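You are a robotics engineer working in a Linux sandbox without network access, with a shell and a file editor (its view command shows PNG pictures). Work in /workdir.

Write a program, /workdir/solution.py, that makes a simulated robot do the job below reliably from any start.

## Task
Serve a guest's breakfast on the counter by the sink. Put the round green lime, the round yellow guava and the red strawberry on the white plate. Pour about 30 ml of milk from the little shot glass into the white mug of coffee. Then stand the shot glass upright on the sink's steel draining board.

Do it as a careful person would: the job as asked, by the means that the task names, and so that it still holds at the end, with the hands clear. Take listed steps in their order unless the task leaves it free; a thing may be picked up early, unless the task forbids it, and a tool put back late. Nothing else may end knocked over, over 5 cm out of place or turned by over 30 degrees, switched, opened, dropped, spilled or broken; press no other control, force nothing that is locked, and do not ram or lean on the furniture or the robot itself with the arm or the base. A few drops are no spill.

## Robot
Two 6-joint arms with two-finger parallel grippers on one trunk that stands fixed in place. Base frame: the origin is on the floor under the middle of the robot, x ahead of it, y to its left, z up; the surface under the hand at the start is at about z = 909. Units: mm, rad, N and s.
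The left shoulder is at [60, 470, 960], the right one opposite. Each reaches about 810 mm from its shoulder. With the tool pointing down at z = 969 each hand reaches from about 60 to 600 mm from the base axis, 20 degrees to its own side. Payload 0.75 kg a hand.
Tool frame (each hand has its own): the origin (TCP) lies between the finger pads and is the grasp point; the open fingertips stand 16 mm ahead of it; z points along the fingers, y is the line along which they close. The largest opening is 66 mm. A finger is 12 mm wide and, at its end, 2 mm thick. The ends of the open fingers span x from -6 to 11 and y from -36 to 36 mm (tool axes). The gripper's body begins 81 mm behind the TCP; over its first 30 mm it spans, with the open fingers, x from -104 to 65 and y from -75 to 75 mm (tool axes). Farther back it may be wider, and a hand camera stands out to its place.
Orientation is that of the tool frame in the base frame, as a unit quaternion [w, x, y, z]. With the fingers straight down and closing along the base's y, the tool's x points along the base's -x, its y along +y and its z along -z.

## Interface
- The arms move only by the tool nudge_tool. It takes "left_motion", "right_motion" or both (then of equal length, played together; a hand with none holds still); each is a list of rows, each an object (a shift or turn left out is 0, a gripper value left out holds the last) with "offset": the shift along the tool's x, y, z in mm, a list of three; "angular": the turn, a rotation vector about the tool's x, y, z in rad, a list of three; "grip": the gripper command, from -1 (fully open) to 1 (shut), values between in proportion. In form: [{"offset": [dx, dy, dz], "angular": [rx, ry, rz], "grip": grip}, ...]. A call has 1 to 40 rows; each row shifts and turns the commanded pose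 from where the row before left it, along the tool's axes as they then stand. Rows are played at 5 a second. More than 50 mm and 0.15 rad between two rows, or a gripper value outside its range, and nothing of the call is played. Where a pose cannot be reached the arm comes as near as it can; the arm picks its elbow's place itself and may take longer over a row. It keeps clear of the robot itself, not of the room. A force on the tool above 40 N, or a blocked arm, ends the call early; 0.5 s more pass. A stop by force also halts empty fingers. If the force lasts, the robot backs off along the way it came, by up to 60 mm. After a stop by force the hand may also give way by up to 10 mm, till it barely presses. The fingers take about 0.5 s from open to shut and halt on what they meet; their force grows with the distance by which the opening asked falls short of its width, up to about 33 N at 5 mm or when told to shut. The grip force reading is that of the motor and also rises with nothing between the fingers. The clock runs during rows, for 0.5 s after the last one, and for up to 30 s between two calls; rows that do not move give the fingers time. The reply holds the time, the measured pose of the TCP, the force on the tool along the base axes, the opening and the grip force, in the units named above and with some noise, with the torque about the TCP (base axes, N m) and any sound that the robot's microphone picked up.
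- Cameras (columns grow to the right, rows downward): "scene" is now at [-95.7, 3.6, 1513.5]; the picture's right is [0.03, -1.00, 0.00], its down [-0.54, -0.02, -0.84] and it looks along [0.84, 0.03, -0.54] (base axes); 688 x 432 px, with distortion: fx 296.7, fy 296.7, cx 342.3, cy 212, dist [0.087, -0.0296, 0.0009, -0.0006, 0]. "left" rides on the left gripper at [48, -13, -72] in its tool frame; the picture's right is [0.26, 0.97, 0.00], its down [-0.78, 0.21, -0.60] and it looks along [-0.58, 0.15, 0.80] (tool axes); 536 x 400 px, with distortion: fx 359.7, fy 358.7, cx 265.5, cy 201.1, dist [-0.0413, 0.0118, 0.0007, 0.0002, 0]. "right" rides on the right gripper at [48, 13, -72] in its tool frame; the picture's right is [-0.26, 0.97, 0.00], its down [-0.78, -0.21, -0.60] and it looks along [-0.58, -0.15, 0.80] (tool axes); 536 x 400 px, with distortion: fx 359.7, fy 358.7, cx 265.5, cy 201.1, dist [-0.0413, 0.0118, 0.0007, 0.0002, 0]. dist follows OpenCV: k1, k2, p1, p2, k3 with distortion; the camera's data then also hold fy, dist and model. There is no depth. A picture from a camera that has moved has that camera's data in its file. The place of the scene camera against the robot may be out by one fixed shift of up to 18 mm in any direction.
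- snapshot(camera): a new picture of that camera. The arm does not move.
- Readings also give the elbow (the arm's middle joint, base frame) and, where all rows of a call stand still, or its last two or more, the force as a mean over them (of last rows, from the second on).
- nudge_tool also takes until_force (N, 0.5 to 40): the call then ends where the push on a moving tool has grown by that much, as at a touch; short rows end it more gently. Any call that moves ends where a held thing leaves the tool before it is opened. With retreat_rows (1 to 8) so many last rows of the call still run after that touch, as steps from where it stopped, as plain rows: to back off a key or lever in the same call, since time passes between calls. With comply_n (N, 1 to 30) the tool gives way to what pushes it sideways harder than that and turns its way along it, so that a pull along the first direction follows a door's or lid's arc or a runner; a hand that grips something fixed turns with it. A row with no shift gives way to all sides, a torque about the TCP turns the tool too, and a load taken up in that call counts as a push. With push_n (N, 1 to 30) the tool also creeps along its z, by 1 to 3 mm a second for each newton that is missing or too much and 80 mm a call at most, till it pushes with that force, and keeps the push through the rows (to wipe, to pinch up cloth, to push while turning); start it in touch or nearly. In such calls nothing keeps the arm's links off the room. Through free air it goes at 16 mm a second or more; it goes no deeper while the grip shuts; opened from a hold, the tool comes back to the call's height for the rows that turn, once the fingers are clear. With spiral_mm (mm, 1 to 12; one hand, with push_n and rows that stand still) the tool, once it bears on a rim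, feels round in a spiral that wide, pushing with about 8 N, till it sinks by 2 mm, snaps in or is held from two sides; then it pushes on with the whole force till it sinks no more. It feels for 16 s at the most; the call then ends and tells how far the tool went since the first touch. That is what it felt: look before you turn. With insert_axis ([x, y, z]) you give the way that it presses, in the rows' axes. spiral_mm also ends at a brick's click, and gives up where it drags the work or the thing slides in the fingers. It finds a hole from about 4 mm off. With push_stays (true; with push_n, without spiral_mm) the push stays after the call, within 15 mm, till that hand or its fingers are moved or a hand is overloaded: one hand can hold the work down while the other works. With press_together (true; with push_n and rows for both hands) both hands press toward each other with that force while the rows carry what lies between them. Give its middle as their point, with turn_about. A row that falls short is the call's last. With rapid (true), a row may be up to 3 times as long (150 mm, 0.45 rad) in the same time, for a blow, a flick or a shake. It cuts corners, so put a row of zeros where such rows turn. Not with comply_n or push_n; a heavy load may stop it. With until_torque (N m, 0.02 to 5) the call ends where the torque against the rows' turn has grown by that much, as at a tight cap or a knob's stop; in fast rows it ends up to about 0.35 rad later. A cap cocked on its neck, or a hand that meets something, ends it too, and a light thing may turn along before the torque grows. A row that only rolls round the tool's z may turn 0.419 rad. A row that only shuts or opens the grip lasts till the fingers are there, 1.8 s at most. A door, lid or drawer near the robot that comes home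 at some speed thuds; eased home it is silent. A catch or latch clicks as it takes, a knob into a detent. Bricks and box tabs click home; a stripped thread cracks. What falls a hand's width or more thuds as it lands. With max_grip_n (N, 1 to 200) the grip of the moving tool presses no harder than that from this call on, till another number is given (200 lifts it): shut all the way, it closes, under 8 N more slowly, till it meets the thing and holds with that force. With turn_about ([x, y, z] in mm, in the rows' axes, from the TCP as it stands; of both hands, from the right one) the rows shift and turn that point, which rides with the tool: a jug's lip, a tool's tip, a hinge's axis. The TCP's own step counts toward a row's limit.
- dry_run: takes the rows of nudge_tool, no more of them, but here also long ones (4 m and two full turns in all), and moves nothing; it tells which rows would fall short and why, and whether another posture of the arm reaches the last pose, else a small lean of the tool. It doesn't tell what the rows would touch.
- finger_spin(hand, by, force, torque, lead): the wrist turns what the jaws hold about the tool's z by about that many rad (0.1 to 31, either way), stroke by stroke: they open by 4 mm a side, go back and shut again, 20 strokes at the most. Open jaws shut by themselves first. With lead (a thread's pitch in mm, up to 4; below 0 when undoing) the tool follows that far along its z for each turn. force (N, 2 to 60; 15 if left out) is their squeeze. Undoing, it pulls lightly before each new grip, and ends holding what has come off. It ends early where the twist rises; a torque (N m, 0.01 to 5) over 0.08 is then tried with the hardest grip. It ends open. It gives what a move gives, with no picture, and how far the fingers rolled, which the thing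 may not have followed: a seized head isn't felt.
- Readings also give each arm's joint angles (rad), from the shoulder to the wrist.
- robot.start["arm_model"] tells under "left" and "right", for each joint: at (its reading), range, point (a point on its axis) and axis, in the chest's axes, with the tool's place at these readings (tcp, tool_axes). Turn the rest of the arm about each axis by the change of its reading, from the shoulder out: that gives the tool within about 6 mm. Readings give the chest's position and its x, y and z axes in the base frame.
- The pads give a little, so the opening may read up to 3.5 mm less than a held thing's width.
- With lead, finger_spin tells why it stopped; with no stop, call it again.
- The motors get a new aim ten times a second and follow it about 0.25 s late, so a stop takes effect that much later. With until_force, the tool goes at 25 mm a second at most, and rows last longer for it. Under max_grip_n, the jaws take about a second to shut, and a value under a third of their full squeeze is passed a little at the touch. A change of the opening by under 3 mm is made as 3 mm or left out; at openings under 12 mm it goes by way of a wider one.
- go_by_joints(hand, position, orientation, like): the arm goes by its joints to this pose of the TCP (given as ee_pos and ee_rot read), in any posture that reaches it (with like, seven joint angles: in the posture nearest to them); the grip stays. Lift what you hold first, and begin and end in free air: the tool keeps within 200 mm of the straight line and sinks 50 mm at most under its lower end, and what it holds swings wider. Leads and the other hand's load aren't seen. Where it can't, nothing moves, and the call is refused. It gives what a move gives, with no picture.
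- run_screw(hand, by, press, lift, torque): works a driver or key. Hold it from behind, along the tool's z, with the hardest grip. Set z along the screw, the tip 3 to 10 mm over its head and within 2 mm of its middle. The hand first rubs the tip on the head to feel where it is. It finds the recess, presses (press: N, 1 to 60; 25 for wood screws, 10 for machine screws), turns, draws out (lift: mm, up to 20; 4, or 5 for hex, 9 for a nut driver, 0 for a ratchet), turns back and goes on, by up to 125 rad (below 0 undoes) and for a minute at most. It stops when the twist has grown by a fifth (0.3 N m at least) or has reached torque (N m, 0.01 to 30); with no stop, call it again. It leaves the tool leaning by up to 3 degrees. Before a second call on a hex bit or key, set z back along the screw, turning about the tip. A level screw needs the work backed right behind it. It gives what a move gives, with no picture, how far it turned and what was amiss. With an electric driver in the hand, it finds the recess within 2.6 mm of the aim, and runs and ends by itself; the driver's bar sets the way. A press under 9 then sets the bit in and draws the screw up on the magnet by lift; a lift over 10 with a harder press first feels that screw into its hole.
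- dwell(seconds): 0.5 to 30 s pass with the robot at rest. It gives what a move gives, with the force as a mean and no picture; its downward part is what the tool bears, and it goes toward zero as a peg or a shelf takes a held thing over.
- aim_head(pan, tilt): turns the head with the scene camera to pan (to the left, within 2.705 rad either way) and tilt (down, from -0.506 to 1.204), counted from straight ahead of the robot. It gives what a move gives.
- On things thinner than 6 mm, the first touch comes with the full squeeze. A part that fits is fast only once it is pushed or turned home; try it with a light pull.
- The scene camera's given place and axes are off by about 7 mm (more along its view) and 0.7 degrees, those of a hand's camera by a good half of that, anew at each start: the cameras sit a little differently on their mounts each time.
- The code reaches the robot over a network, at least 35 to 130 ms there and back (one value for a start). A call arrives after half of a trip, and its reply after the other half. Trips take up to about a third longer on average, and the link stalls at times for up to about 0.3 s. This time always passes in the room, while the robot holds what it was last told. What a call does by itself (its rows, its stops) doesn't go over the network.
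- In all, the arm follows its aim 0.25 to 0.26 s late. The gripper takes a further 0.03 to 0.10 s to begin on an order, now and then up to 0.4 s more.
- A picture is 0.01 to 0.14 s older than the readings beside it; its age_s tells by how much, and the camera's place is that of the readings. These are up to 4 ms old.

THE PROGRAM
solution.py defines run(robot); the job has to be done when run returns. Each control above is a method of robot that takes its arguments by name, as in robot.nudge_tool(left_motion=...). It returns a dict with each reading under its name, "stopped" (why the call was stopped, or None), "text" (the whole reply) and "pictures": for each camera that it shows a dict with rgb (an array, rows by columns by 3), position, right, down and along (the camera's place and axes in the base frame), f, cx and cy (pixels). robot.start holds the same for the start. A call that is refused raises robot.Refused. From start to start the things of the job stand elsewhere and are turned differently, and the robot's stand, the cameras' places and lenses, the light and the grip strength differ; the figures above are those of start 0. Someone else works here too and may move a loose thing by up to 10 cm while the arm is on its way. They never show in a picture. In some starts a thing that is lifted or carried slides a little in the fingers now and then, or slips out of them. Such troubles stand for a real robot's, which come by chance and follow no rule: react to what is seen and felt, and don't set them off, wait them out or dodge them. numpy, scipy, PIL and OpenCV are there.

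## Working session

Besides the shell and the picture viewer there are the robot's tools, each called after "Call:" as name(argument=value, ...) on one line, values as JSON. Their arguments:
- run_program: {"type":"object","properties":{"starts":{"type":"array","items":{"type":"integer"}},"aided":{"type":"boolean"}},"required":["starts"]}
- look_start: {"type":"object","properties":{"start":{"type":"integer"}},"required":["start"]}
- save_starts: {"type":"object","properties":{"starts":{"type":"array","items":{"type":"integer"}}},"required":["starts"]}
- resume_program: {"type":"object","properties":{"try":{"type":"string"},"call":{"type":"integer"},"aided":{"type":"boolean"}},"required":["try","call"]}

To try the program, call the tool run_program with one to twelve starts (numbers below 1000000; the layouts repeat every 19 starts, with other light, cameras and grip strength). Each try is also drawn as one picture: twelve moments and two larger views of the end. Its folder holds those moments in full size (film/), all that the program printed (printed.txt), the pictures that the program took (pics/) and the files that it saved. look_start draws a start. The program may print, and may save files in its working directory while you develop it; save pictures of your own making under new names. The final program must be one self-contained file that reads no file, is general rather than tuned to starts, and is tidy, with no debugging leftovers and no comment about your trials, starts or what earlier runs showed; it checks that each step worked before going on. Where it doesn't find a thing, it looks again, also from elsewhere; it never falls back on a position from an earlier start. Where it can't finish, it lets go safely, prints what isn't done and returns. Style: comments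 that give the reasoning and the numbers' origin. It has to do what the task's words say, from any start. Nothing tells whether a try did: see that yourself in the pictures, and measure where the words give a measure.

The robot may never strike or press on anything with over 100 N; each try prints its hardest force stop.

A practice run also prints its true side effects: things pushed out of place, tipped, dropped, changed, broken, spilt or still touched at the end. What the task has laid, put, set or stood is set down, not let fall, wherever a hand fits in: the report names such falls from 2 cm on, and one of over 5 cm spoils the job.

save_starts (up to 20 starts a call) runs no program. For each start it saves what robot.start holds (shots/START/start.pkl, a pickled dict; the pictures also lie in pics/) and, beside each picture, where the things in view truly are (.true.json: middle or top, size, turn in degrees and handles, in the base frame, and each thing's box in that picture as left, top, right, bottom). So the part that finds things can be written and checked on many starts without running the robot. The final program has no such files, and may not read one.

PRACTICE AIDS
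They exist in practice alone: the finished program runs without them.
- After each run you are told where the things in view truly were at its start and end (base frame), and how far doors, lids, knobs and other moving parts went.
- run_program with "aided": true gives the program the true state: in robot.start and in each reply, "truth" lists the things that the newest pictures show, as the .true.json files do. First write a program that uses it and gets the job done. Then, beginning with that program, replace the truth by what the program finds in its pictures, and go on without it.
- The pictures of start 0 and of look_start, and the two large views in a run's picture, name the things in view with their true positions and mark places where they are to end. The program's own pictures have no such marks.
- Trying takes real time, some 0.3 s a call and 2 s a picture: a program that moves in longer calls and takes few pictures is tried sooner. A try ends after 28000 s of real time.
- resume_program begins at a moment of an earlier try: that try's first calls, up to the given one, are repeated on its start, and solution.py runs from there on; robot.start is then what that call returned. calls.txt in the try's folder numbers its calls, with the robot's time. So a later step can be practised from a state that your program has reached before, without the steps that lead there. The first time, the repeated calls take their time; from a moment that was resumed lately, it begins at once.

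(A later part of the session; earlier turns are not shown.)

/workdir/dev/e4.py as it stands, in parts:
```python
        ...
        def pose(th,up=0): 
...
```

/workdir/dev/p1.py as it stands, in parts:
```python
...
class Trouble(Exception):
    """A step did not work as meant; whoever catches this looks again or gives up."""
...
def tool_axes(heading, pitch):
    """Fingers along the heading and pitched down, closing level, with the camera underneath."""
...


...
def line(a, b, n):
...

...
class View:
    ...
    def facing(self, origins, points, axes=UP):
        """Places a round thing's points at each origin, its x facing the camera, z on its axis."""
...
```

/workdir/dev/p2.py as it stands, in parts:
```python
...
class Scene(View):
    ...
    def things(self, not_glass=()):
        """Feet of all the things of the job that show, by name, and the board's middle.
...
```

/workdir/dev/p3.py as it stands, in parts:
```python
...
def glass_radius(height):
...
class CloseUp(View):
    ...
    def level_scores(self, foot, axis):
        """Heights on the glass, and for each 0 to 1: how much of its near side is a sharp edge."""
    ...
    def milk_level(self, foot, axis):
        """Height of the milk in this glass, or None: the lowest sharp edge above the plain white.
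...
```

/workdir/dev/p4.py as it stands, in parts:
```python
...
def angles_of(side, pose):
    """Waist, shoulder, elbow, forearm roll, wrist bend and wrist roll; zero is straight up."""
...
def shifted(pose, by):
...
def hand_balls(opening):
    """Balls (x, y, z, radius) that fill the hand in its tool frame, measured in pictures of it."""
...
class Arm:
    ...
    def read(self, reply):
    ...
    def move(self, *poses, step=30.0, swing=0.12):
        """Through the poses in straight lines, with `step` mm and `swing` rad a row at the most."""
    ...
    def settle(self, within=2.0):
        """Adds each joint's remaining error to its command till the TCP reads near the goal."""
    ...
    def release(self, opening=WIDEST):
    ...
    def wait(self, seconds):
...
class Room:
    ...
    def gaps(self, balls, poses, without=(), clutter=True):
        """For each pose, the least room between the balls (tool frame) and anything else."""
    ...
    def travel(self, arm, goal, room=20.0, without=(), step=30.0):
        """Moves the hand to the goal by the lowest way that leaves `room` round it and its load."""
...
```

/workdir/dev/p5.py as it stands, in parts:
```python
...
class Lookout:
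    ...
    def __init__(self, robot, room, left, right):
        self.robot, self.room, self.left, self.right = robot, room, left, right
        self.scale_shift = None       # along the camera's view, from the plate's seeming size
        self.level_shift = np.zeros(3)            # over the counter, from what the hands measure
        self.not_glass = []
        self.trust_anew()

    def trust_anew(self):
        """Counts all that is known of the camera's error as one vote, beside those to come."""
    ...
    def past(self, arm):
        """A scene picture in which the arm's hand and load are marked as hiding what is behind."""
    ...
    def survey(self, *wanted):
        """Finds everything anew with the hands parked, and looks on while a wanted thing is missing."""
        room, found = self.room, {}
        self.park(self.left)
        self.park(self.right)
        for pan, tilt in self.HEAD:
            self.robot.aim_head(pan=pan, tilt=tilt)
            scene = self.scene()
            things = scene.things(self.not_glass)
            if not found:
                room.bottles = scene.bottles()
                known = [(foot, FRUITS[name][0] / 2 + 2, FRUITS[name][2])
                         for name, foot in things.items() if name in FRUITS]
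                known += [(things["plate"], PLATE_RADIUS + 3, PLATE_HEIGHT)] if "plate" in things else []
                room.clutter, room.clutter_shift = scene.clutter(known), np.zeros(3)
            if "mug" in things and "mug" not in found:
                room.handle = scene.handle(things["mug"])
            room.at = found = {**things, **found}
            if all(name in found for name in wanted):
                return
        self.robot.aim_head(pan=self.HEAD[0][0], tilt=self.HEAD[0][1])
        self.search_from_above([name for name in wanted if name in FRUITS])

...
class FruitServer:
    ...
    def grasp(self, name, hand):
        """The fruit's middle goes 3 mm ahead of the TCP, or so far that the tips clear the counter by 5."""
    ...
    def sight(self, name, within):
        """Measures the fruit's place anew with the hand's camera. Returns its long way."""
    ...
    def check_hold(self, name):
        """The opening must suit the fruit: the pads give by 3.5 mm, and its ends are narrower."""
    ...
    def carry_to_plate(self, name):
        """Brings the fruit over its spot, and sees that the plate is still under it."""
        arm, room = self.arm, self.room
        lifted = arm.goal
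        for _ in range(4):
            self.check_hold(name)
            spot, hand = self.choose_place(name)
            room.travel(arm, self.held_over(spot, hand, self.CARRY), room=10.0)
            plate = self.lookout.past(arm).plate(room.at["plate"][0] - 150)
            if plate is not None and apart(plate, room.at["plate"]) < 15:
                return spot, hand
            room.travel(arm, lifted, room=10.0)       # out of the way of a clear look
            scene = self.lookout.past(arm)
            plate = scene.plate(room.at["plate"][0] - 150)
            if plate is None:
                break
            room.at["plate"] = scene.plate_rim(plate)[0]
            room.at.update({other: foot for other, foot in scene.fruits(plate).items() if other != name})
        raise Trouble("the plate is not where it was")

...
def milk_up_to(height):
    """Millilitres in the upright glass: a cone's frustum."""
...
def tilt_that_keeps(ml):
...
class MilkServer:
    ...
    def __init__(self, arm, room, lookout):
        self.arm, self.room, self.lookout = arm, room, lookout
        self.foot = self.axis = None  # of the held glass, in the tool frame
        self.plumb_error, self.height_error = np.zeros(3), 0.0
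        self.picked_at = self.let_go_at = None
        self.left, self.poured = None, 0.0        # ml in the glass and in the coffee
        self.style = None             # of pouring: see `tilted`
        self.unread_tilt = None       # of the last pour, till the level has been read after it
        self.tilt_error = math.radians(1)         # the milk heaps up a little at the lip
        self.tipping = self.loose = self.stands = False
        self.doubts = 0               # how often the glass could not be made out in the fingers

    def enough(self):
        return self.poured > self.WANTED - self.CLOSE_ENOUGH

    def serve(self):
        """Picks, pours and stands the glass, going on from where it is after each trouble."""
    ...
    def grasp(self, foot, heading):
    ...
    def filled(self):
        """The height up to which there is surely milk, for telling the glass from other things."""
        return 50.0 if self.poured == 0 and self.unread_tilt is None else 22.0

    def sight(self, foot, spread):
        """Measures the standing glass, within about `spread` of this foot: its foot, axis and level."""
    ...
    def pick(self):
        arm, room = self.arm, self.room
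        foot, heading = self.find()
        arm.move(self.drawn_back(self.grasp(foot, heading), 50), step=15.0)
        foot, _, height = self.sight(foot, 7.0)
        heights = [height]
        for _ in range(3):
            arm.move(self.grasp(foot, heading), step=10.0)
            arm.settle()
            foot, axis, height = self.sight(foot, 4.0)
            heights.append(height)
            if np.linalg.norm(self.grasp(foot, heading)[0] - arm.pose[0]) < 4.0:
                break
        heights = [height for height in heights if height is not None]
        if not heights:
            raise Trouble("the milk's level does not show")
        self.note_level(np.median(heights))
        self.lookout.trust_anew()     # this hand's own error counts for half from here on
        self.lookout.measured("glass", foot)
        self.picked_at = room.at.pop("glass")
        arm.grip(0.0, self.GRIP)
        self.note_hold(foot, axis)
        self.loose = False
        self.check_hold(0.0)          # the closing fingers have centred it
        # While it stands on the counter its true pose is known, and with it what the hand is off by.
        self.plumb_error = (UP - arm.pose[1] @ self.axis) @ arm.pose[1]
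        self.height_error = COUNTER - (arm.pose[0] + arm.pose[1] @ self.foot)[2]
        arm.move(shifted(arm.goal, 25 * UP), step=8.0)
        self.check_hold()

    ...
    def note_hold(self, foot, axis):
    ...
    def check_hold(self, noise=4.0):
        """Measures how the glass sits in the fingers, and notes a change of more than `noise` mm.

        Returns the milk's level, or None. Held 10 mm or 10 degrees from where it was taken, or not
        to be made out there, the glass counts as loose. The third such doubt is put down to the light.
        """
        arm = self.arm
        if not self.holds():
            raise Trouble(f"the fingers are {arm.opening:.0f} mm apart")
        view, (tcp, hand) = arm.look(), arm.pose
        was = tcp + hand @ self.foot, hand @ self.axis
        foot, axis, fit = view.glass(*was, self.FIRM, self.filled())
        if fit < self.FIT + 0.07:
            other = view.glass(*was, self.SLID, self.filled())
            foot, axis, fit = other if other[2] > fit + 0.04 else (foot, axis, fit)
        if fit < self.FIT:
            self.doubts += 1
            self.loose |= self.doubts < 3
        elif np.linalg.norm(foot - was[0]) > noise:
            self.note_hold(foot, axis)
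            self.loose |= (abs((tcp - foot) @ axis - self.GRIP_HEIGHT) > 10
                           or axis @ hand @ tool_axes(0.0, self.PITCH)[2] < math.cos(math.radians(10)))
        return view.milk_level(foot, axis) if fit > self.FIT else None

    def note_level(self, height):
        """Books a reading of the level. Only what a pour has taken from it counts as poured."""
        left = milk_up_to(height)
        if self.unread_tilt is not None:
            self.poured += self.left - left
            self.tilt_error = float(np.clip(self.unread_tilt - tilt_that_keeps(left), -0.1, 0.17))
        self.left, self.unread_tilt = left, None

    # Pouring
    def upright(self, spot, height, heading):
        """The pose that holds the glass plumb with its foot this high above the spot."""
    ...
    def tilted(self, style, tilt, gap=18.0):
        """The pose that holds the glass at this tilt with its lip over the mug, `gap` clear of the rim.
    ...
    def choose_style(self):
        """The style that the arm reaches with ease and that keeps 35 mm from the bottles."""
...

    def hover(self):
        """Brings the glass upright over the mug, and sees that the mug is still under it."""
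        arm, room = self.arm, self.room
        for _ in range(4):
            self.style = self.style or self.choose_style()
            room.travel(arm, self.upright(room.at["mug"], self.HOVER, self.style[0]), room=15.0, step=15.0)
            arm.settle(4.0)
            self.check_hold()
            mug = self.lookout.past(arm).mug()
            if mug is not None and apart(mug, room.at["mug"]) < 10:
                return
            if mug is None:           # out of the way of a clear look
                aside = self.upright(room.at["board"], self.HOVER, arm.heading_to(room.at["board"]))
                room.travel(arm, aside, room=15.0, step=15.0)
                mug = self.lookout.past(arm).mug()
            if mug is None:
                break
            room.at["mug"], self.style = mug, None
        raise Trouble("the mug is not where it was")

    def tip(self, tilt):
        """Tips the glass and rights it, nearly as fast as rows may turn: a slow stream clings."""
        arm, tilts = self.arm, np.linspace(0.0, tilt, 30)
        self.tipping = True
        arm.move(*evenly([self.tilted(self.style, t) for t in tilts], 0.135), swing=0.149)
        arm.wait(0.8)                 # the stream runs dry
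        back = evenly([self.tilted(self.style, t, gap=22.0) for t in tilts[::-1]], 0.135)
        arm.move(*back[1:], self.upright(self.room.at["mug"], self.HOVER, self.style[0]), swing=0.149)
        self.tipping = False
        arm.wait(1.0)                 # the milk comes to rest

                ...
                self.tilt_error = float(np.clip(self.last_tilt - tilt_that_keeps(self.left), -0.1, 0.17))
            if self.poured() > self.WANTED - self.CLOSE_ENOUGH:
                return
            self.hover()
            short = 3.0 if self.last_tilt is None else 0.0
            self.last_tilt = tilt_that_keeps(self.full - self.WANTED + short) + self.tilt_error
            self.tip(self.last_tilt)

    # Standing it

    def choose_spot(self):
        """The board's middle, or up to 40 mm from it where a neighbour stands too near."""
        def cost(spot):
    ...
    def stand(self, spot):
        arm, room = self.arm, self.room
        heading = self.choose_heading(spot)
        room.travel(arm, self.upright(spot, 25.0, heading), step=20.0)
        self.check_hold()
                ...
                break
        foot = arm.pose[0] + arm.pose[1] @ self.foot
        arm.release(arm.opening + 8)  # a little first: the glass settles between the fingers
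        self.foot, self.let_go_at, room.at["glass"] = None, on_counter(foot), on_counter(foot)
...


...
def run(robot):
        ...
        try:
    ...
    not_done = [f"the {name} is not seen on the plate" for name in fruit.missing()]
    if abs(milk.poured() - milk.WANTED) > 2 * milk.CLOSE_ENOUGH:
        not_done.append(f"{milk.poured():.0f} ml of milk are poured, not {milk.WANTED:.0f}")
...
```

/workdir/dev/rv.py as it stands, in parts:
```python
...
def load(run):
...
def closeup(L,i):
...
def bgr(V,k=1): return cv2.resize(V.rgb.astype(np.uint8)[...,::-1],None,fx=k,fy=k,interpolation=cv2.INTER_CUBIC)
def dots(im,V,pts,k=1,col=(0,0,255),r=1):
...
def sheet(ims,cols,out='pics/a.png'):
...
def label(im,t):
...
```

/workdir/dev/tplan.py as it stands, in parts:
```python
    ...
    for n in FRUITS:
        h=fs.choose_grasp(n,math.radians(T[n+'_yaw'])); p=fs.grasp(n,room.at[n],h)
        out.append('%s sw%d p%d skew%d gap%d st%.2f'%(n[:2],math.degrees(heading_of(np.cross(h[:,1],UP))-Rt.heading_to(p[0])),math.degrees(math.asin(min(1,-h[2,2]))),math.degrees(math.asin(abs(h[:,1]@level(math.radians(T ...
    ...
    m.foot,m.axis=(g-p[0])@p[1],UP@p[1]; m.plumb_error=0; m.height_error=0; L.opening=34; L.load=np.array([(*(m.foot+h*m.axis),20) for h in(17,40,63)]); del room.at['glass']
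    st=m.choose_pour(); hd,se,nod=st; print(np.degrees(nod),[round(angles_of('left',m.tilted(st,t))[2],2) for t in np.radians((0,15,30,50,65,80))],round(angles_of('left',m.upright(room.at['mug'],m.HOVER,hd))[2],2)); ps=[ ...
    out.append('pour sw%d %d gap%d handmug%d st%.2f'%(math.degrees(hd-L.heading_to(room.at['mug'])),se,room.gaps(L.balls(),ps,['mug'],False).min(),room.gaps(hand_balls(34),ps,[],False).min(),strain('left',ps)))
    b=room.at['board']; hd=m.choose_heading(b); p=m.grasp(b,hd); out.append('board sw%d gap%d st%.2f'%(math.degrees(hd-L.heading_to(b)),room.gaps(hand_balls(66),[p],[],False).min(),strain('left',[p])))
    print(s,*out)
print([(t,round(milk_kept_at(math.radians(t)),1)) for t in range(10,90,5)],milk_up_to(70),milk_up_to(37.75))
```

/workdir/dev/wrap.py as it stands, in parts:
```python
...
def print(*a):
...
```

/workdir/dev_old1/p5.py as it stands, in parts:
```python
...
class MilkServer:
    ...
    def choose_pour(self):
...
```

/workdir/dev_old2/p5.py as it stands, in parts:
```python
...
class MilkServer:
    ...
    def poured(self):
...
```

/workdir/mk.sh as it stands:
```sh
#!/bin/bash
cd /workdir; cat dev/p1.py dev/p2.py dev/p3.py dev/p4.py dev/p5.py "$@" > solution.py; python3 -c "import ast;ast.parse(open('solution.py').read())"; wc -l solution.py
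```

```bash
cd /workdir; python3 - <<'EOF'
s=open('dev/p5.py').read()
def rep(a,b):
    global s
    assert s.count(a)==1,(s.count(a),a)
    s=s.replace(a,b)
rep('''        self.foot = self.axis = None  # of the held glass, in the tool frame
''','''        self.foot = self.axis = None  # of the held glass, in the tool frame
        self.foot_as_taken = None
''')
rep('''        self.unread_tilt = None       # of the last pour, till the level has been read after it
''','''        self.unread = False           # a pour has begun since the level was last read
        self.last_tilt = None         # of that pour, if it was carried through
''')
rep("self.poured == 0 and self.unread_tilt is None","self.poured == 0 and not self.unread")
rep('''        self.note_hold(foot, axis)
        self.loose = False
        self.check_hold(0.0)          # the closing fingers have centred it
''','''        self.note_hold(foot, axis)
        self.foot_as_taken, self.loose = self.foot, False
        self.check_hold(0.0)          # the closing fingers have centred it
''')
rep('''            self.loose |= (abs((tcp - foot) @ axis - self.GRIP_HEIGHT) > 10
                           or axis @ hand @ tool_axes(0.0, self.PITCH)[2] < math.cos(math.radians(10)))
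''','''            self.loose |= np.linalg.norm(self.foot - self.foot_as_taken) > 11
''')
rep('''        Returns the milk's level, or None. Held 10 mm or 10 degrees from where it was taken, or not
        to be made out there, the glass counts as loose. The third such doubt is put down to the light.
''','''        Returns the milk's level, or None. The glass counts as loose when its foot has slid or swung
        by over a centimetre, or when it is not made out; from the third such doubt on, the feel of
        the fingers has to do.
''')
rep('''        if self.unread_tilt is not None:
            self.poured += self.left - left
            self.tilt_error = float(np.clip(self.unread_tilt - tilt_that_keeps(left), -0.1, 0.17))
        self.left, self.unread_tilt = left, None
''','''        if self.unread:
            self.poured += self.left - left
        if self.last_tilt is not None:
            self.tilt_error = float(np.clip(self.last_tilt - tilt_that_keeps(left), -0.1, 0.17))
        self.left, self.unread, self.last_tilt = left, False, None
''')
rep('''        for _ in range(4):
            self.style = self.style or self.choose_style()
            room.travel(arm, self.upright(room.at["mug"], self.HOVER, self.style[0]), room=15.0, step=15.0)
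            arm.settle(4.0)
            self.check_hold()
            mug = self.lookout.past(arm).mug()
''','''        for _ in range(4):
            if not self.loose:
                self.style = self.style or self.choose_style()
                room.travel(arm, self.over_mug(), room=15.0, step=15.0)
                arm.settle(4.0)
                self.check_hold()
            if self.loose:
                raise Trouble("it does not sit in the fingers as it was taken")
            mug = self.lookout.past(arm).mug()
''')
rep('''    def hover(self):''','''    def over_mug(self):
        return self.upright(self.room.at["mug"], self.HOVER, self.style[0])

    def hover(self):''')
rep('''        self.tipping = True
''','''        self.tipping = self.unread = True
''')
rep('''        arm.wait(0.8)                 # the stream runs dry
''','''        arm.wait(0.8)                 # the stream runs dry
        self.last_tilt = tilt
''')
rep('''self.upright(self.room.at["mug"], self.HOVER, self.style[0]), swing=0.149)''','''self.over_mug(), swing=0.149)''')
i=s.index('''        for _ in range(4):
            if self.last_tilt is not None:'''); j=s.index('    # Standing it')
s=s[:i]+'''        for pours in range(5):
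            if self.unread:
                height = self.check_hold()
                if height is None or milk_up_to(height) > self.left + 2:
                    self.loose = True             # set down and taken anew, it is read from three places
                    raise Trouble("the milk's level does not show")
                self.note_level(height)
            if self.poured > self.WANTED - self.CLOSE_ENOUGH or pours == 4:
                return
            self.hover()
            due = self.WANTED - self.poured - (3.0 if self.poured < 10 else 0.0)
            self.tip(tilt_that_keeps(self.left - due) + self.tilt_error)

'''+s[j:]
rep('''    def enough(self):
        return self.poured > self.WANTED - self.CLOSE_ENOUGH

''','')
i=s.index('''        room.travel(arm, self.upright(spot, 25.0, heading), step=20.0)'''); j=s.index('''        foot = arm.pose[0] + arm.pose[1] @ self.foot
        arm.release(arm.opening + 8)''')
s=s[:i]+'''        room.travel(arm, self.upright(spot, 45.0, heading), step=20.0)
        self.check_hold()
        height = 32 if self.loose else 12         # a loose glass may hang lower than it seems
        arm.move(self.upright(spot, height, heading), step=8.0)
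        # The force reading drowns in friction, but the soft arm stays behind when the foot touches.
        behind = arm.pose[0][2] - arm.goal[0][2]
        for _ in range(height // 3 + 5):
            arm.move(shifted(arm.goal, -3 * UP))
            if arm.pose[0][2] - arm.goal[0][2] > behind + 4:
                break
'''+s[j:]
rep('''        self.sight(foot, 7.0)
        self.stands = True
''','''        self.sight(foot, 7.0)
''')
rep('''abs(milk.poured() - milk.WANTED)''','''abs(milk.poured - milk.WANTED)''')
s=s.replace('milk.poured()','milk.poured')
# board: median of all looks
rep('''        self.not_glass = []
        self.trust_anew()''','''        self.not_glass = []
        self.boards = []              # the board is fixed: all sights of it, less the level shift
        self.trust_anew()''')
rep('''            if "mug" in things and "mug" not in found:''','''            if "board" in things:
                self.boards.append(things["board"] - self.level_shift)
            if self.boards:
                found["board"] = np.median(self.boards, axis=0) + self.level_shift
            if "mug" in things and "mug" not in found:''')
open('dev/p5.py','w').write(s)
EOF
sed -n '/def survey/,/def search_from/p' dev/p5.py
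```

```text
    def survey(self, *wanted):
        """Finds everything anew with the hands parked, and looks on while a wanted thing is missing."""
        room, found = self.room, {}
        self.park(self.left)
        self.park(self.right)
        for pan, tilt in self.HEAD:
            self.robot.aim_head(pan=pan, tilt=tilt)
            scene = self.scene()
            things = scene.things(self.not_glass)
            if not found:
                room.bottles = scene.bottles()
                known = [(foot, FRUITS[name][0] / 2 + 2, FRUITS[name][2])
                         for name, foot in things.items() if name in FRUITS]
                known += [(things["plate"], PLATE_RADIUS + 3, PLATE_HEIGHT)] if "plate" in things else []
                room.clutter, room.clutter_shift = scene.clutter(known), np.zeros(3)
            if "board" in things:
                self.boards.append(things["board"] - self.level_shift)
            if self.boards:
                found["board"] = np.median(self.boards, axis=0) + self.level_shift
            if "mug" in things and "mug" not in found:
                room.handle = scene.handle(things["mug"])
            room.at = found = {**things, **found}
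            if all(name in found for name in wanted):
                return
        self.robot.aim_head(pan=self.HEAD[0][0], tilt=self.HEAD[0][1])
        self.search_from_above([name for name in wanted if name in FRUITS])

    def search_from_above(self, fruits):
```

```bash
cd /workdir; python3 - <<'EOF'
s=open('dev/tplan.py').read()
s=s.replace("p=fs.grasp(n,room.at[n],h)","p=fs.grasp(n,h)").replace("m.choose_pour()","m.choose_style()")
s=s.replace("print(np.degrees(nod),[round(angles_of('left',m.tilted(st,t))[2],2) for t in np.radians((0,15,30,50,65,80))],round(angles_of('left',m.upright(room.at['mug'],m.HOVER,hd))[2],2)); ","")
s=s.replace("print(s,*out)","print(s,*out[3:],np.degrees(nod), 'handmug by tilt',room.gaps(hand_balls(34),ps,[],False).round())")
open('dev/tplan.py','w').write(s)
EOF
python3 dev/tplan.py 2>&1 | cut -c1-220
```

```text
0 | glass sw0 gap63 st0.00 pour sw10 -1 gap26 handmug19 st0.00 board sw0 gap76 st0.00 5.0 handmug by tilt [54. 53. 52. 47. 33. 29. 25. 19. 19.]
1 | glass sw0 gap33 st0.00 pour sw0 1 gap52 handmug19 st0.00 board sw0 gap78 st0.00 5.0 handmug by tilt [54. 53. 52. 49. 44. 37. 25. 19. 19.]
2 | glass sw0 gap62 st0.00 pour sw10 1 gap39 handmug19 st0.00 board sw0 gap76 st0.00 5.0 handmug by tilt [54. 53. 52. 49. 44. 37. 25. 19. 19.]
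3 | glass sw0 gap77 st0.00 pour sw0 -1 gap30 handmug19 st0.00 board sw0 gap74 st0.00 5.0 handmug by tilt [54. 53. 52. 49. 39. 34. 25. 19. 19.]
4 | glass sw0 gap36 st0.00 pour sw0 1 gap90 handmug19 st0.00 board sw0 gap77 st0.00 5.0 handmug by tilt [54. 53. 52. 49. 44. 37. 25. 19. 19.]
5 | glass sw0 gap25 st0.00 pour sw0 1 gap54 handmug19 st0.00 board sw0 gap80 st0.00 5.0 handmug by tilt [54. 53. 52. 49. 44. 37. 25. 19. 19.]
6 | glass sw0 gap57 st0.00 pour sw0 1 gap47 handmug15 st0.00 board sw0 gap77 st0.00 -5.0 handmug by tilt [54. 54. 52. 49. 44. 37. 24. 17. 15.]
7 | glass sw-10 gap23 st0.00 pour sw0 1 gap98 handmug19 st0.00 board sw0 gap72 st0.00 5.0 handmug by tilt [54. 53. 52. 49. 44. 37. 25. 19. 19.]
8 | glass sw0 gap28 st0.00 pour sw0 1 gap93 handmug19 st0.00 board sw0 gap70 st0.00 5.0 handmug by tilt [54. 53. 52. 49. 44. 37. 25. 19. 19.]
9 | glass sw0 gap57 st0.00 pour sw0 1 gap35 handmug19 st0.00 board sw0 gap76 st0.00 5.0 handmug by tilt [54. 53. 52. 49. 44. 37. 25. 19. 19.]
10 | glass sw0 gap26 st0.00 pour sw0 1 gap92 handmug19 st0.00 board sw0 gap71 st0.00 5.0 handmug by tilt [54. 53. 52. 49. 44. 37. 25. 19. 19.]
11 | glass sw0 gap58 st0.00 pour sw0 1 gap48 handmug19 st0.00 board sw0 gap79 st0.00 5.0 handmug by tilt [54. 53. 52. 49. 44. 37. 25. 19. 19.]
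12 | glass sw0 gap62 st0.00 pour sw10 1 gap33 handmug19 st0.00 board sw0 gap79 st0.00 5.0 handmug by tilt [54. 53. 52. 49. 44. 37. 25. 19. 19.]
13 | glass sw-29 gap26 st0.00 pour sw0 1 gap65 handmug19 st0.00 board sw0 gap70 st0.00 5.0 handmug by tilt [54. 53. 52. 49. 44. 37. 25. 19. 19.]
14 | glass sw-19 gap25 st0.00 pour sw0 1 gap109 handmug19 st0.00 board sw0 gap70 st0.00 5.0 handmug by tilt [54. 53. 52. 49. 44. 37. 25. 19. 19.]
15 | glass sw20 gap17 st0.00 pour sw0 -1 gap55 handmug19 st0.00 board sw0 gap68 st0.00 5.0 handmug by tilt [54. 53. 52. 49. 44. 37. 25. 19. 19.]
16 | glass sw-19 gap24 st0.00 pour sw0 1 gap99 handmug19 st0.00 board sw0 gap70 st0.00 5.0 handmug by tilt [54. 53. 52. 49. 44. 37. 25. 19. 19.]
17 | glass sw29 gap25 st0.00 pour sw0 1 gap45 handmug19 st0.00 board sw-10 gap25 st0.00 5.0 handmug by tilt [54. 53. 52. 49. 44. 37. 25. 19. 19.]
18 | glass sw0 gap62 st0.00 pour sw0 -1 gap34 handmug19 st0.00 board sw0 gap80 st0.00 5.0 handmug by tilt [54. 53. 52. 49. 44. 37. 25. 19. 19.]
[(10, np.float64(48.1)), (15, np.float64(46.8)), (20, np.float64(45.4)), (25, np.float64(43.9)), (30, np.float64(42.4)), (35, np.float64(40.7)), (40, np.float64(38.8)), (45, np.float64(36.6)), (50, np.float64(34.1)), (55
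```

```bash
cd /workdir; ./mk.sh dev/wrap.py; python3 -m pyflakes solution.py 2>&1 | head
```

```text
1589 solution.py
python3.13: No module named pyflakes
```

Call:
run_program(starts=[29,30,31,34], aided=true)

```text
start 29: the program ran to its end; ended at 153 s after 125 calls; force stops 0; side effects: none; picture: runs/012_start29/film.png
truly, at the start (base frame, mm): strawberry middle [457.0, -371.0, 937.0], turned 129.0 degrees; side plate top [425.0, -91.0, 931.0], turned 6.0 degrees; guava middle [504.0, -247.0, 946.0], turned 79.0 degrees; lime middle [430.0, -230.0, 944.0], turned 1.0 degrees; shot glass middle [457.0, 207.0, 963.0], turned -141.0 degrees; coffee mug middle [445.0, 92.0, 967.0], turned -18.0 degrees; draining board top [510.0, 335.0, 923.0], turned -90.0 degrees; sponge middle [450.0, -590.0, 939.0]; large plate dial middle [572.0, -365.0, 974.0], turned to 0.0 degrees (shut 0.0, open 240.0); hot plate plug middle [580.0, -546.0, 940.0], turned 104.0 degrees; lid middle [605.0, 247.0, 1158.0], turned -115.0 degrees; water bottle middle [605.0, 247.0, 1043.0], turned -115.0 degrees; lid middle [612.0, 172.0, 1158.0], turned -85.0 degrees
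truly, at the end (base frame, mm): strawberry middle [384.0, -86.0, 947.0], turned -148.0 degrees; side plate top [425.0, -91.0, 931.0], turned 6.0 degrees; guava middle [440.0, -115.0, 954.0], turned 110.0 degrees; lime middle [426.0, -57.0, 952.0], turned 0.0 degrees; shot glass middle [511.0, 337.0, 963.0], turned -125.0 degrees; coffee mug middle [445.0, 92.0, 967.0], turned -18.0 degrees; draining board top [510.0, 335.0, 923.0], turned -90.0 degrees; sponge middle [450.0, -590.0, 939.0]; large plate dial middle [572.0, -365.0, 974.0], turned to 0.0 degrees (shut 0.0, open 240.0); hot plate plug middle [580.0, -546.0, 940.0], turned 104.0 degrees; lid middle [605.0, 247.0, 1158.0], turned -115.0 degrees; water bottle middle [605.0, 247.0, 1043.0], turned -115.0 degrees; lid middle [612.0, 172.0, 1158.0], turned -85.0 degrees
truly, parts that move: large plate dial turns from 0 (shut) to 240 (open) degrees: 0 at the start, 0 to 0 on the way, 0 at the end; small plate dial turns from 0 (shut) to 240 (open) degrees: 0 at the start, 0 to 0 on the way, 0 at the end; tap spout turns from -60 (shut) to 45 (open) degrees: 0 at the start, 0 to 0 on the way, 0 at the end
Breakfast is served, with 28 ml of milk in the coffee.

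start 30: the program ran to its end; ended at 141 s after 121 calls; force stops 0; side effects: none; picture: runs/012_start30/film.png
truly, at the start (base frame, mm): strawberry middle [440.0, -468.0, 937.0], turned -13.0 degrees; side plate top [383.0, -232.0, 931.0], turned -3.0 degrees; guava middle [360.0, -462.0, 946.0], turned 106.0 degrees; lime middle [331.0, -385.0, 944.0], turned -167.0 degrees; shot glass middle [337.0, 104.0, 963.0], turned -66.0 degrees; coffee mug middle [405.0, -2.0, 967.0], turned 150.0 degrees; draining board top [460.0, 235.0, 923.0], turned -90.0 degrees; side plate middle [383.0, -232.0, 935.0], turned -3.0 degrees; small plate dial middle [522.0, -255.0, 974.0], turned to 0.0 degrees (shut 0.0, open 240.0); large plate dial middle [522.0, -465.0, 974.0], turned to 0.0 degrees (shut 0.0, open 240.0); lid middle [555.0, 147.0, 1158.0], turned -115.0 degrees; hot plate middle [640.0, -350.0, 957.0], turned -90.0 degrees; water bottle middle [555.0, 147.0, 1043.0], turned -115.0 degrees; tap spout middle [737.0, 496.0, 1097.0], turned to 0.0 degrees (shut -60.0, open 45.0); lid middle [562.0, 72.0, 1158.0], turned -85.0 degrees
truly, at the end (base frame, mm): strawberry middle [359.0, -250.0, 945.0], turned 23.0 degrees; side plate top [383.0, -232.0, 931.0], turned -3.0 degrees; guava middle [411.0, -247.0, 954.0], turned 107.0 degrees; lime middle [370.0, -196.0, 952.0], turned -160.0 degrees; shot glass middle [463.0, 234.0, 963.0], turned -44.0 degrees; coffee mug middle [405.0, -2.0, 967.0], turned 150.0 degrees; draining board top [460.0, 235.0, 923.0], turned -90.0 degrees; large plate dial middle [522.0, -465.0, 974.0], turned to 0.0 degrees (shut 0.0, open 240.0); sponge middle [400.0, -690.0, 939.0]; side plate middle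 [383.0, -232.0, 935.0], turned -3.0 degrees; hot plate plug middle [530.0, -647.0, 940.0], turned 104.0 degrees; small plate dial middle [522.0, -255.0, 974.0], turned to 0.0 degrees (shut 0.0, open 240.0); lid middle [555.0, 147.0, 1158.0], turned -115.0 degrees; hot plate middle [640.0, -350.0, 957.0], turned -90.0 degrees; water bottle middle [555.0, 147.0, 1043.0], turned -115.0 degrees; tap spout middle [737.0, 496.0, 1097.0], turned to 0.0 degrees (shut -60.0, open 45.0)
truly, parts that move: small plate dial turns from 0 (shut) to 240 (open) degrees: 0 at the start, 0 to 0 on the way, 0 at the end; large plate dial turns from 0 (shut) to 240 (open) degrees: 0 at the start, 0 to 0 on the way, 0 at the end; tap spout turns from -60 (shut) to 45 (open) degrees: 0 at the start, 0 to 0 on the way, 0 at the end
Breakfast is served, with 30 ml of milk in the coffee.

start 31: the program ran to its end; ended at 152 s after 120 calls; force stops 0; side effects: none; picture: runs/012_start31/film.png
truly, at the start (base frame, mm): strawberry middle [318.0, -584.0, 937.0], turned -131.0 degrees; side plate top [390.0, -200.0, 931.0], turned -90.0 degrees; guava middle [450.0, -425.0, 946.0], turned 67.0 degrees; lime middle [331.0, -346.0, 944.0], turned 46.0 degrees; shot glass middle [330.0, 35.0, 963.0], turned -37.0 degrees; coffee mug middle [456.0, 0.0, 967.0], turned 72.0 degrees; draining board top [460.0, 235.0, 923.0], turned -90.0 degrees; side plate middle [390.0, -200.0, 935.0], turned -90.0 degrees; small plate dial middle [522.0, -255.0, 974.0], turned to 0.0 degrees (shut 0.0, open 240.0); large plate dial middle [522.0, -465.0, 974.0], turned to 0.0 degrees (shut 0.0, open 240.0); lid middle [555.0, 147.0, 1158.0], turned -115.0 degrees; water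 bottle middle [555.0, 147.0, 1043.0], turned -115.0 degrees; tap spout middle [737.0, 496.0, 1097.0], turned to 0.0 degrees (shut -60.0, open 45.0)
truly, at the end (base frame, mm): strawberry middle [363.0, -217.0, 945.0], turned -20.0 degrees; side plate top [390.0, -200.0, 931.0], turned -90.0 degrees; guava middle [416.0, -213.0, 954.0], turned 111.0 degrees; lime middle [393.0, -159.0, 952.0], turned 52.0 degrees; shot glass middle [452.0, 239.0, 963.0], turned -9.0 degrees; coffee mug middle [456.0, 0.0, 967.0], turned 72.0 degrees; draining board top [460.0, 235.0, 923.0], turned -90.0 degrees; large plate dial middle [522.0, -465.0, 974.0], turned to 0.0 degrees (shut 0.0, open 240.0); sponge middle [400.0, -690.0, 939.0]; hot plate plug middle [530.0, -646.0, 940.0], turned 104.0 degrees; small plate dial middle [522.0, -255.0, 974.0], turned to 0.0 degrees (shut 0.0, open 240.0); side plate middle [390.0, -200.0, 935.0], turned -90.0 degrees; lid middle [555.0, 147.0, 1158.0], turned -115.0 degrees; hot plate middle [640.0, -350.0, 957.0], turned -90.0 degrees; water bottle middle [555.0, 147.0, 1043.0], turned -115.0 degrees; tap spout middle [737.0, 496.0, 1097.0], turned to 0.0 degrees (shut -60.0, open 45.0)
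truly, parts that move: small plate dial turns from 0 (shut) to 240 (open) degrees: 0 at the start, 0 to 0 on the way, 0 at the end; large plate dial turns from 0 (shut) to 240 (open) degrees: 0 at the start, 0 to 0 on the way, 0 at the end; tap spout turns from -60 (shut) to 45 (open) degrees: 0 at the start, 0 to 0 on the way, 0 at the end
Breakfast is served, with 31 ml of milk in the coffee.

start 34: the program ran to its end; ended at 133 s after 106 calls; force stops 0; side effects: none; picture: runs/012_start34/film.png
truly, at the start (base frame, mm): strawberry middle [361.0, -433.0, 937.0], turned 66.0 degrees; side plate top [357.0, -66.0, 931.0], turned -90.0 degrees; guava middle [465.0, -454.0, 946.0], turned -105.0 degrees; lime middle [360.0, -304.0, 944.0], turned 85.0 degrees; shot glass middle [349.0, 73.0, 963.0], turned 159.0 degrees; coffee mug middle [435.0, 110.0, 967.0], turned -96.0 degrees; draining board top [460.0, 285.0, 923.0], turned -90.0 degrees; side plate middle [357.0, -66.0, 935.0], turned -90.0 degrees; small plate dial middle [522.0, -205.0, 974.0], turned to 0.0 degrees (shut 0.0, open 240.0); lid middle [555.0, 197.0, 1158.0], turned -115.0 degrees; water bottle middle [555.0, 197.0, 1043.0], turned -115.0 degrees; large plate dial middle [522.0, -415.0, 974.0], turned to 0.0 degrees (shut 0.0, open 240.0); lid middle [562.0, 122.0, 1158.0], turned -85.0 degrees; tap spout middle [737.0, 546.0, 1097.0], turned to 0.0 degrees (shut -60.0, open 45.0)
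truly, at the end (base frame, mm): strawberry middle [331.0, -73.0, 945.0], turned 29.0 degrees; side plate top [357.0, -68.0, 931.0], turned -89.0 degrees; guava middle [375.0, -93.0, 954.0], turned -68.0 degrees; lime middle [358.0, -34.0, 952.0], turned 83.0 degrees; shot glass middle [458.0, 292.0, 963.0], turned 108.0 degrees; coffee mug middle [435.0, 110.0, 967.0], turned -96.0 degrees; draining board top [460.0, 285.0, 923.0], turned -90.0 degrees; large plate dial middle [522.0, -415.0, 974.0], turned to 0.0 degrees (shut 0.0, open 240.0); sponge middle [400.0, -640.0, 939.0]; hot plate plug middle [530.0, -596.0, 940.0], turned 104.0 degrees; lid middle [555.0, 197.0, 1158.0], turned -115.0 degrees; small plate dial middle [522.0, -205.0, 974.0], turned to 0.0 degrees (shut 0.0, open 240.0); water bottle middle [555.0, 197.0, 1043.0], turned -115.0 degrees; hot plate middle [640.0, -300.0, 957.0], turned -90.0 degrees; lid middle [562.0, 122.0, 1158.0], turned -85.0 degrees
truly, parts that move: small plate dial turns from 0 (shut) to 240 (open) degrees: 0 at the start, 0 to 0 on the way, 0 at the end; large plate dial turns from 0 (shut) to 240 (open) degrees: 0 at the start, 0 to 0 on the way, 0 at the end; tap spout turns from -60 (shut) to 45 (open) degrees: 0 at the start, 0 to 0 on the way, 0 at the end; coffee maker lid turns from 0 (shut) to 88 (open) degrees: -0 at the start, -0 to -0 on the way, -0 at the end
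Not done: 39 ml of milk are poured, not 30.
```

```bash
cd /workdir; for s in 34 29 30 31; do echo == $s; grep -v "see \|scene plate\|survey\|grip right\|sag" runs/012_start$s/notes.txt | cut -c1-140; done
```

```text
== 34
 72 glass err [9.1,-2.7] 6.3 tool [-3.9,-7.6,150.5] axis [-2.2,-0.9] fit 0.66 tilt 0 level 69.5
 74 glass err [5.4,-2.7] 4.5 tool [23.7,1.4,80.1] axis [-2.6,-1.6] fit 0.64 tilt 0 level 69.5
 77 glass err [3.5,-2.4] 3.2 tool [39.8,1.7,35.0] axis [-3.3,-2.4] fit 0.60 tilt 0 level 69.75
 78 grip left 0 32.8 tcp [358.6,73.0,979.0] off [0.5,0.6,-0.6] F [7.0,-19.0,-0.0]
 79 glass err [3.2,-3.1] 3.1 tool [40.3,1.3,34.5] axis [-3.2,-2.9] fit 0.60 tilt 0 level 70.0
 81 glass err [3.0,-2.3] 3.0 tool [40.2,1.6,34.3] axis [-2.7,-4.0] fit 0.61 tilt 1 level 70.75
 83 glass err [2.3,-3.9] -1.4 tool [39.4,1.1,35.3] axis [-2.8,2.2] fit 0.63 tilt 4 level 71.25
 84 scene mug [-0.2,-2.6]
 87 LIP along 3.1 across 0.5 up 38.6 read-true [0.4,0.2,-6.9] tilt read 71.7 true 71
 89 tip -42.3 -1 5.0 tilt 72.2 mug err [-0.1,-2.1]
 90 glass err [1.5,-3.1] -1.8 tool [40.7,1.3,34.3] axis [-3.0,1.3] fit 0.57 tilt 3 level 17.0
 92 glass err [0.5,-2.4] 0.0 tool [38.8,0.8,35.3] axis [-6.3,2.5] fit 0.59 tilt 3 level 40.75
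100 grip left 41 41.0 tcp [463.9,286.9,972.5] off [0.7,0.7,-0.5] F [1.0,0.0,5.0]
103 glass err [4.3,-5.9] -2.1 tool [15.7,1.6,113.2] axis [-0.8,-1.8] fit 0.61 tilt 0 level 38.25
106 PRINT Not done: 39 ml of milk are poured, not 30.
== 29
 81 glass err [-0.8,-2.8] 9.4 tool [-7.8,4.3,155.8] axis [-4.5,2.3] fit 0.62 tilt 0 level 70.0
 83 glass err [2.1,-5.4] 4.3 tool [26.7,-0.4,88.5] axis [-1.3,0.7] fit 0.68 tilt 0 level 69.75
 85 glass err [-2.5,-3.8] 4.0 tool [40.1,-2.9,33.1] axis [-2.4,2.1] fit 0.54 tilt 0 level 70.25
 87 glass err [-2.7,-3.7] 5.8 tool [34.7,0.8,36.1] axis [-6.8,3.4] fit 0.55 tilt 0 level 71.0
 88 grip left 0 33.3 tcp [457.8,201.3,979.4] off [-0.1,0.7,0.3] F [12.0,-7.0,1.0]
 89 glass err [-3.0,-3.8] 5.3 tool [35.4,-0.0,36.8] axis [-7.0,3.4] fit 0.59 tilt 0 level 72.0
 91 glass err [-2.7,-3.1] 5.3 tool [34.8,0.2,37.2] axis [-7.3,3.5] fit 0.58 tilt 1 level 71.5
 93 glass err [-3.3,-3.0] 4.7 tool [37.1,0.2,35.7] axis [-4.4,3.4] fit 0.57 tilt 1 level 71.5
 94 scene mug [2.9,-3.0]
 97 LIP along -2.6 across -4.6 up 38.6 read-true [-4.9,-8.2,-1.8] tilt read 71.6 true 65
 99 tip -45.5 1 5.0 tilt 71.8 mug err [1.8,-2.8]
100 glass err [-1.8,-6.1] 5.1 tool [35.1,-1.2,36.5] axis [-4.6,4.6] fit 0.57 tilt 4 level 48.25
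102 glass err [-1.6,-6.2] 4.3 tool [35.1,-1.2,36.5] axis [-4.6,4.6] fit 0.57 tilt 5 level 48.25
103 scene mug [1.7,-3.0]
106 LIP along -1.6 across -4.9 up 29.9 read-true [-5.7,-5.1,-2.5] tilt read 81.7 true 74
108 tip -45.5 1 5.0 tilt 82.2 mug err [1.8,-2.8]
109 glass err [-1.2,-5.6] 4.8 tool [35.1,-1.2,36.2] axis [-4.4,4.7] fit 0.61 tilt 4 level 34.25
111 glass err [-0.2,-2.9] 4.3 tool [36.0,-0.5,35.8] axis [-6.6,1.4] fit 0.52 tilt 5
111 glass err [-0.5,-2.9] 4.5 tool [36.0,-0.1,35.5] axis [-6.8,0.9] fit 0.51 tilt 5 level 34.75
119 grip left 41 40.8 tcp [513.2,332.8,979.0] off [1.6,-1.4,5.6] F [-1.0,0.0,-1.0]
122 glass err [-0.8,-2.3] 8.6 tool [10.0,-1.2,106.9] axis [-0.8,0.4] fit 0.58 tilt 0 level 32.5
125 PRINT Breakfast is served, with 28 ml of milk in the coffee.
== 30
 77 glass err [-0.2,-10.2] 7.5 tool [-12.7,-8.6,160.8] axis [-1.0,2.0] fit 0.62 tilt 0 level 69.25
 79 glass err [0.2,-3.8] 5.7 tool [29.2,2.5,81.3] axis [-0.7,2.1] fit 0.59 tilt 0 level 69.5
 81 glass err [0.6,-0.9] 5.1 tool [38.8,2.3,34.2] axis [-1.9,2.8] fit 0.52 tilt 0 level 69.75
 82 grip left 0 31.7 tcp [341.4,96.3,981.1] off [2.4,-0.8,0.3] F [-7.0,12.0,0.0]
 83 glass err [-0.2,0.3] 5.4 tool [42.0,0.2,32.6] axis [-2.5,2.5] fit 0.56 tilt 0 level 70.5
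 85 glass err [-1.7,-0.4] 5.3 tool [42.1,0.2,32.1] axis [-2.2,1.9] fit 0.57 tilt 1 level 70.0
 88 glass err [-3.0,-1.6] 4.9 tool [42.6,0.1,31.7] axis [-2.0,2.4] fit 0.66 tilt 1 level 70.75
 89 scene mug [1.4,2.5]
 92 LIP along -0.9 across -6.7 up 26.6 read-true [-4.1,-3.6,2.5] tilt read 71.6 true 69
 94 tip -52.8 1 5.0 tilt 72.2 mug err [2.0,2.4]
 95 glass err [-2.9,-1.1] 5.2 tool [42.5,0.2,31.9] axis [-2.1,1.9] fit 0.61 tilt 1 level 43.5
 99 glass err [-3.2,-1.5] 4.7 tool [42.9,0.2,31.7] axis [-2.1,2.3] fit 0.61 tilt 1 level 43.75
100 scene mug [1.4,2.5]
103 LIP along 2.1 across -6.7 up 21.0 read-true [-4.3,-2.5,2.6] tilt read 79.0 true 76
105 tip -52.8 1 5.0 tilt 79.8 mug err [2.0,2.4]
106 glass err [-1.4,-4.0] 5.3 tool [40.4,0.1,33.5] axis [-1.7,1.3] fit 0.63 tilt 1 level 30.5
108 glass err [-1.1,2.1] 6.1 tool [42.3,0.4,32.7] axis [-3.5,1.4] fit 0.54 tilt 1
108 glass err [-1.0,2.1] 6.1 tool [42.2,0.5,32.8] axis [-3.6,1.5] fit 0.54 tilt 1 level 32.0
115 grip left 40 39.7 tcp [470.5,231.7,981.6] off [1.1,1.8,3.5] F [2.0,1.0,-0.0]
118 glass err [1.6,-1.1] 7.8 tool [15.5,-0.8,109.1] axis [-1.1,1.5] fit 0.69 tilt 0 level 30.5
121 PRINT Breakfast is served, with 30 ml of milk in the coffee.
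== 31
 73 glass err [1.4,-8.0] 1.2 tool [-0.3,-2.1,159.7] axis [-2.1,-2.6] fit 0.56 tilt 0 level 67.75
 75 glass err [-1.3,-6.6] 0.8 tool [25.5,-2.7,81.1] axis [-0.8,-0.1] fit 0.61 tilt 0 level 69.25
 77 glass err [-2.8,-6.1] 1.4 tool [36.2,0.1,33.9] axis [-2.6,0.4] fit 0.58 tilt 0 level 69.5
 78 grip left 0 32.9 tcp [330.6,24.9,975.2] off [0.2,-1.8,-0.7] F [-5.0,10.0,-0.0]
 79 glass err [-2.5,-6.0] 1.6 tool [38.6,0.6,33.0] axis [-2.2,0.8] fit 0.59 tilt 0 level 69.5
 81 glass err [-2.1,-5.7] 1.3 tool [38.0,1.0,32.9] axis [-2.2,0.3] fit 0.58 tilt 0 level 69.5
 88 glass err [-0.6,-5.9] 1.0 tool [38.2,1.4,32.7] axis [-2.2,-0.3] fit 0.56 tilt 1 level 69.5
 89 scene mug [-4.0,-1.4]
 92 LIP along 5.2 across 3.1 up 31.6 read-true [-0.4,-2.9,-2.2] tilt read 71.7 true 71
 94 tip -51.7 -1 5.0 tilt 72.4 mug err [-4.1,-1.3]
 95 glass err [-1.2,-5.5] 1.3 tool [38.1,1.2,32.7] axis [-2.0,-0.2] fit 0.60 tilt 1 level 39.5
 98 glass err [-0.8,-5.4] 1.1 tool [38.3,1.0,33.1] axis [-2.4,0.4] fit 0.66 tilt 0 level 39.5
 99 scene mug [-4.0,-1.4]
102 LIP along 5.4 across 2.2 up 27.3 read-true [-1.5,-2.7,-2.3] tilt read 77.3 true 76
104 tip -51.7 -1 5.0 tilt 77.8 mug err [-4.1,-1.3]
105 glass err [-1.2,-5.8] 0.8 tool [38.3,1.0,32.7] axis [-2.0,0.1] fit 0.61 tilt 1 level 28.25
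107 glass err [-0.5,-4.3] 2.2 tool [39.6,1.8,32.7] axis [-1.7,-1.8] fit 0.53 tilt 0
107 glass err [-0.4,-4.4] 2.2 tool [39.7,1.8,32.5] axis [-1.4,-2.1] fit 0.53 tilt 0 level 28.25
114 grip left 40 40.6 tcp [456.1,231.2,975.4] off [1.2,1.9,3.2] F [-3.0,2.0,-3.0]
117 glass err [2.7,-5.9] 1.6 tool [13.6,4.0,110.3] axis [-0.9,-0.2] fit 0.62 tilt 0 level 28.5
120 PRINT Breakfast is served, with 31 ml of milk in the coffee.
```

```bash
cd /workdir; cat > dev/vfit.py <<'EOF'
exec(open('dev/rv.py').read())
ims=[]
for spec in sys.argv[2:]:
    run,calls=spec.split(':'); L,F=load(run)
    for c in map(int,calls.split(',')):
        f=[f for f in F if f['kind']=='glass' and f['call']==c-1][-1]; V=closeup(L,c-1); g,a,fit=f['result']; im=bgr(V)
        for z in (GLASS_FLOOR,GLASS_HEIGHT): dots(im,V,V.facing(g[None],arc(glass_radius(z)-0.6,z,n=20),a)[0],1,(0,0,255),2)
        lev=V.milk_level(g,a)
        if lev: dots(im,V,V.facing(g[None],arc(glass_radius(lev)-0.6,lev,-90,90,n=5),a)[0],1,(255,0,0),2)
        h,sc=V.level_scores(g,a); im=np.ascontiguousarray(im[::-1,::-1][:,110:450])
        cv2.polylines(im,[np.c_[sc*100,400-h*5].astype(np.int32)],False,(0,255,0),1); cv2.line(im,(50,0),(50,400),(0,128,0))
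        ims.append(label(im,f'{run}:{c} {fit:.2f} {lev}'))
sheet(ims,int(sys.argv[1]))
EOF
python3 dev/vfit.py 5 12.34:74,77,83,90,92 12.29:83,87,89,100,109
```

```text
(no output)
```

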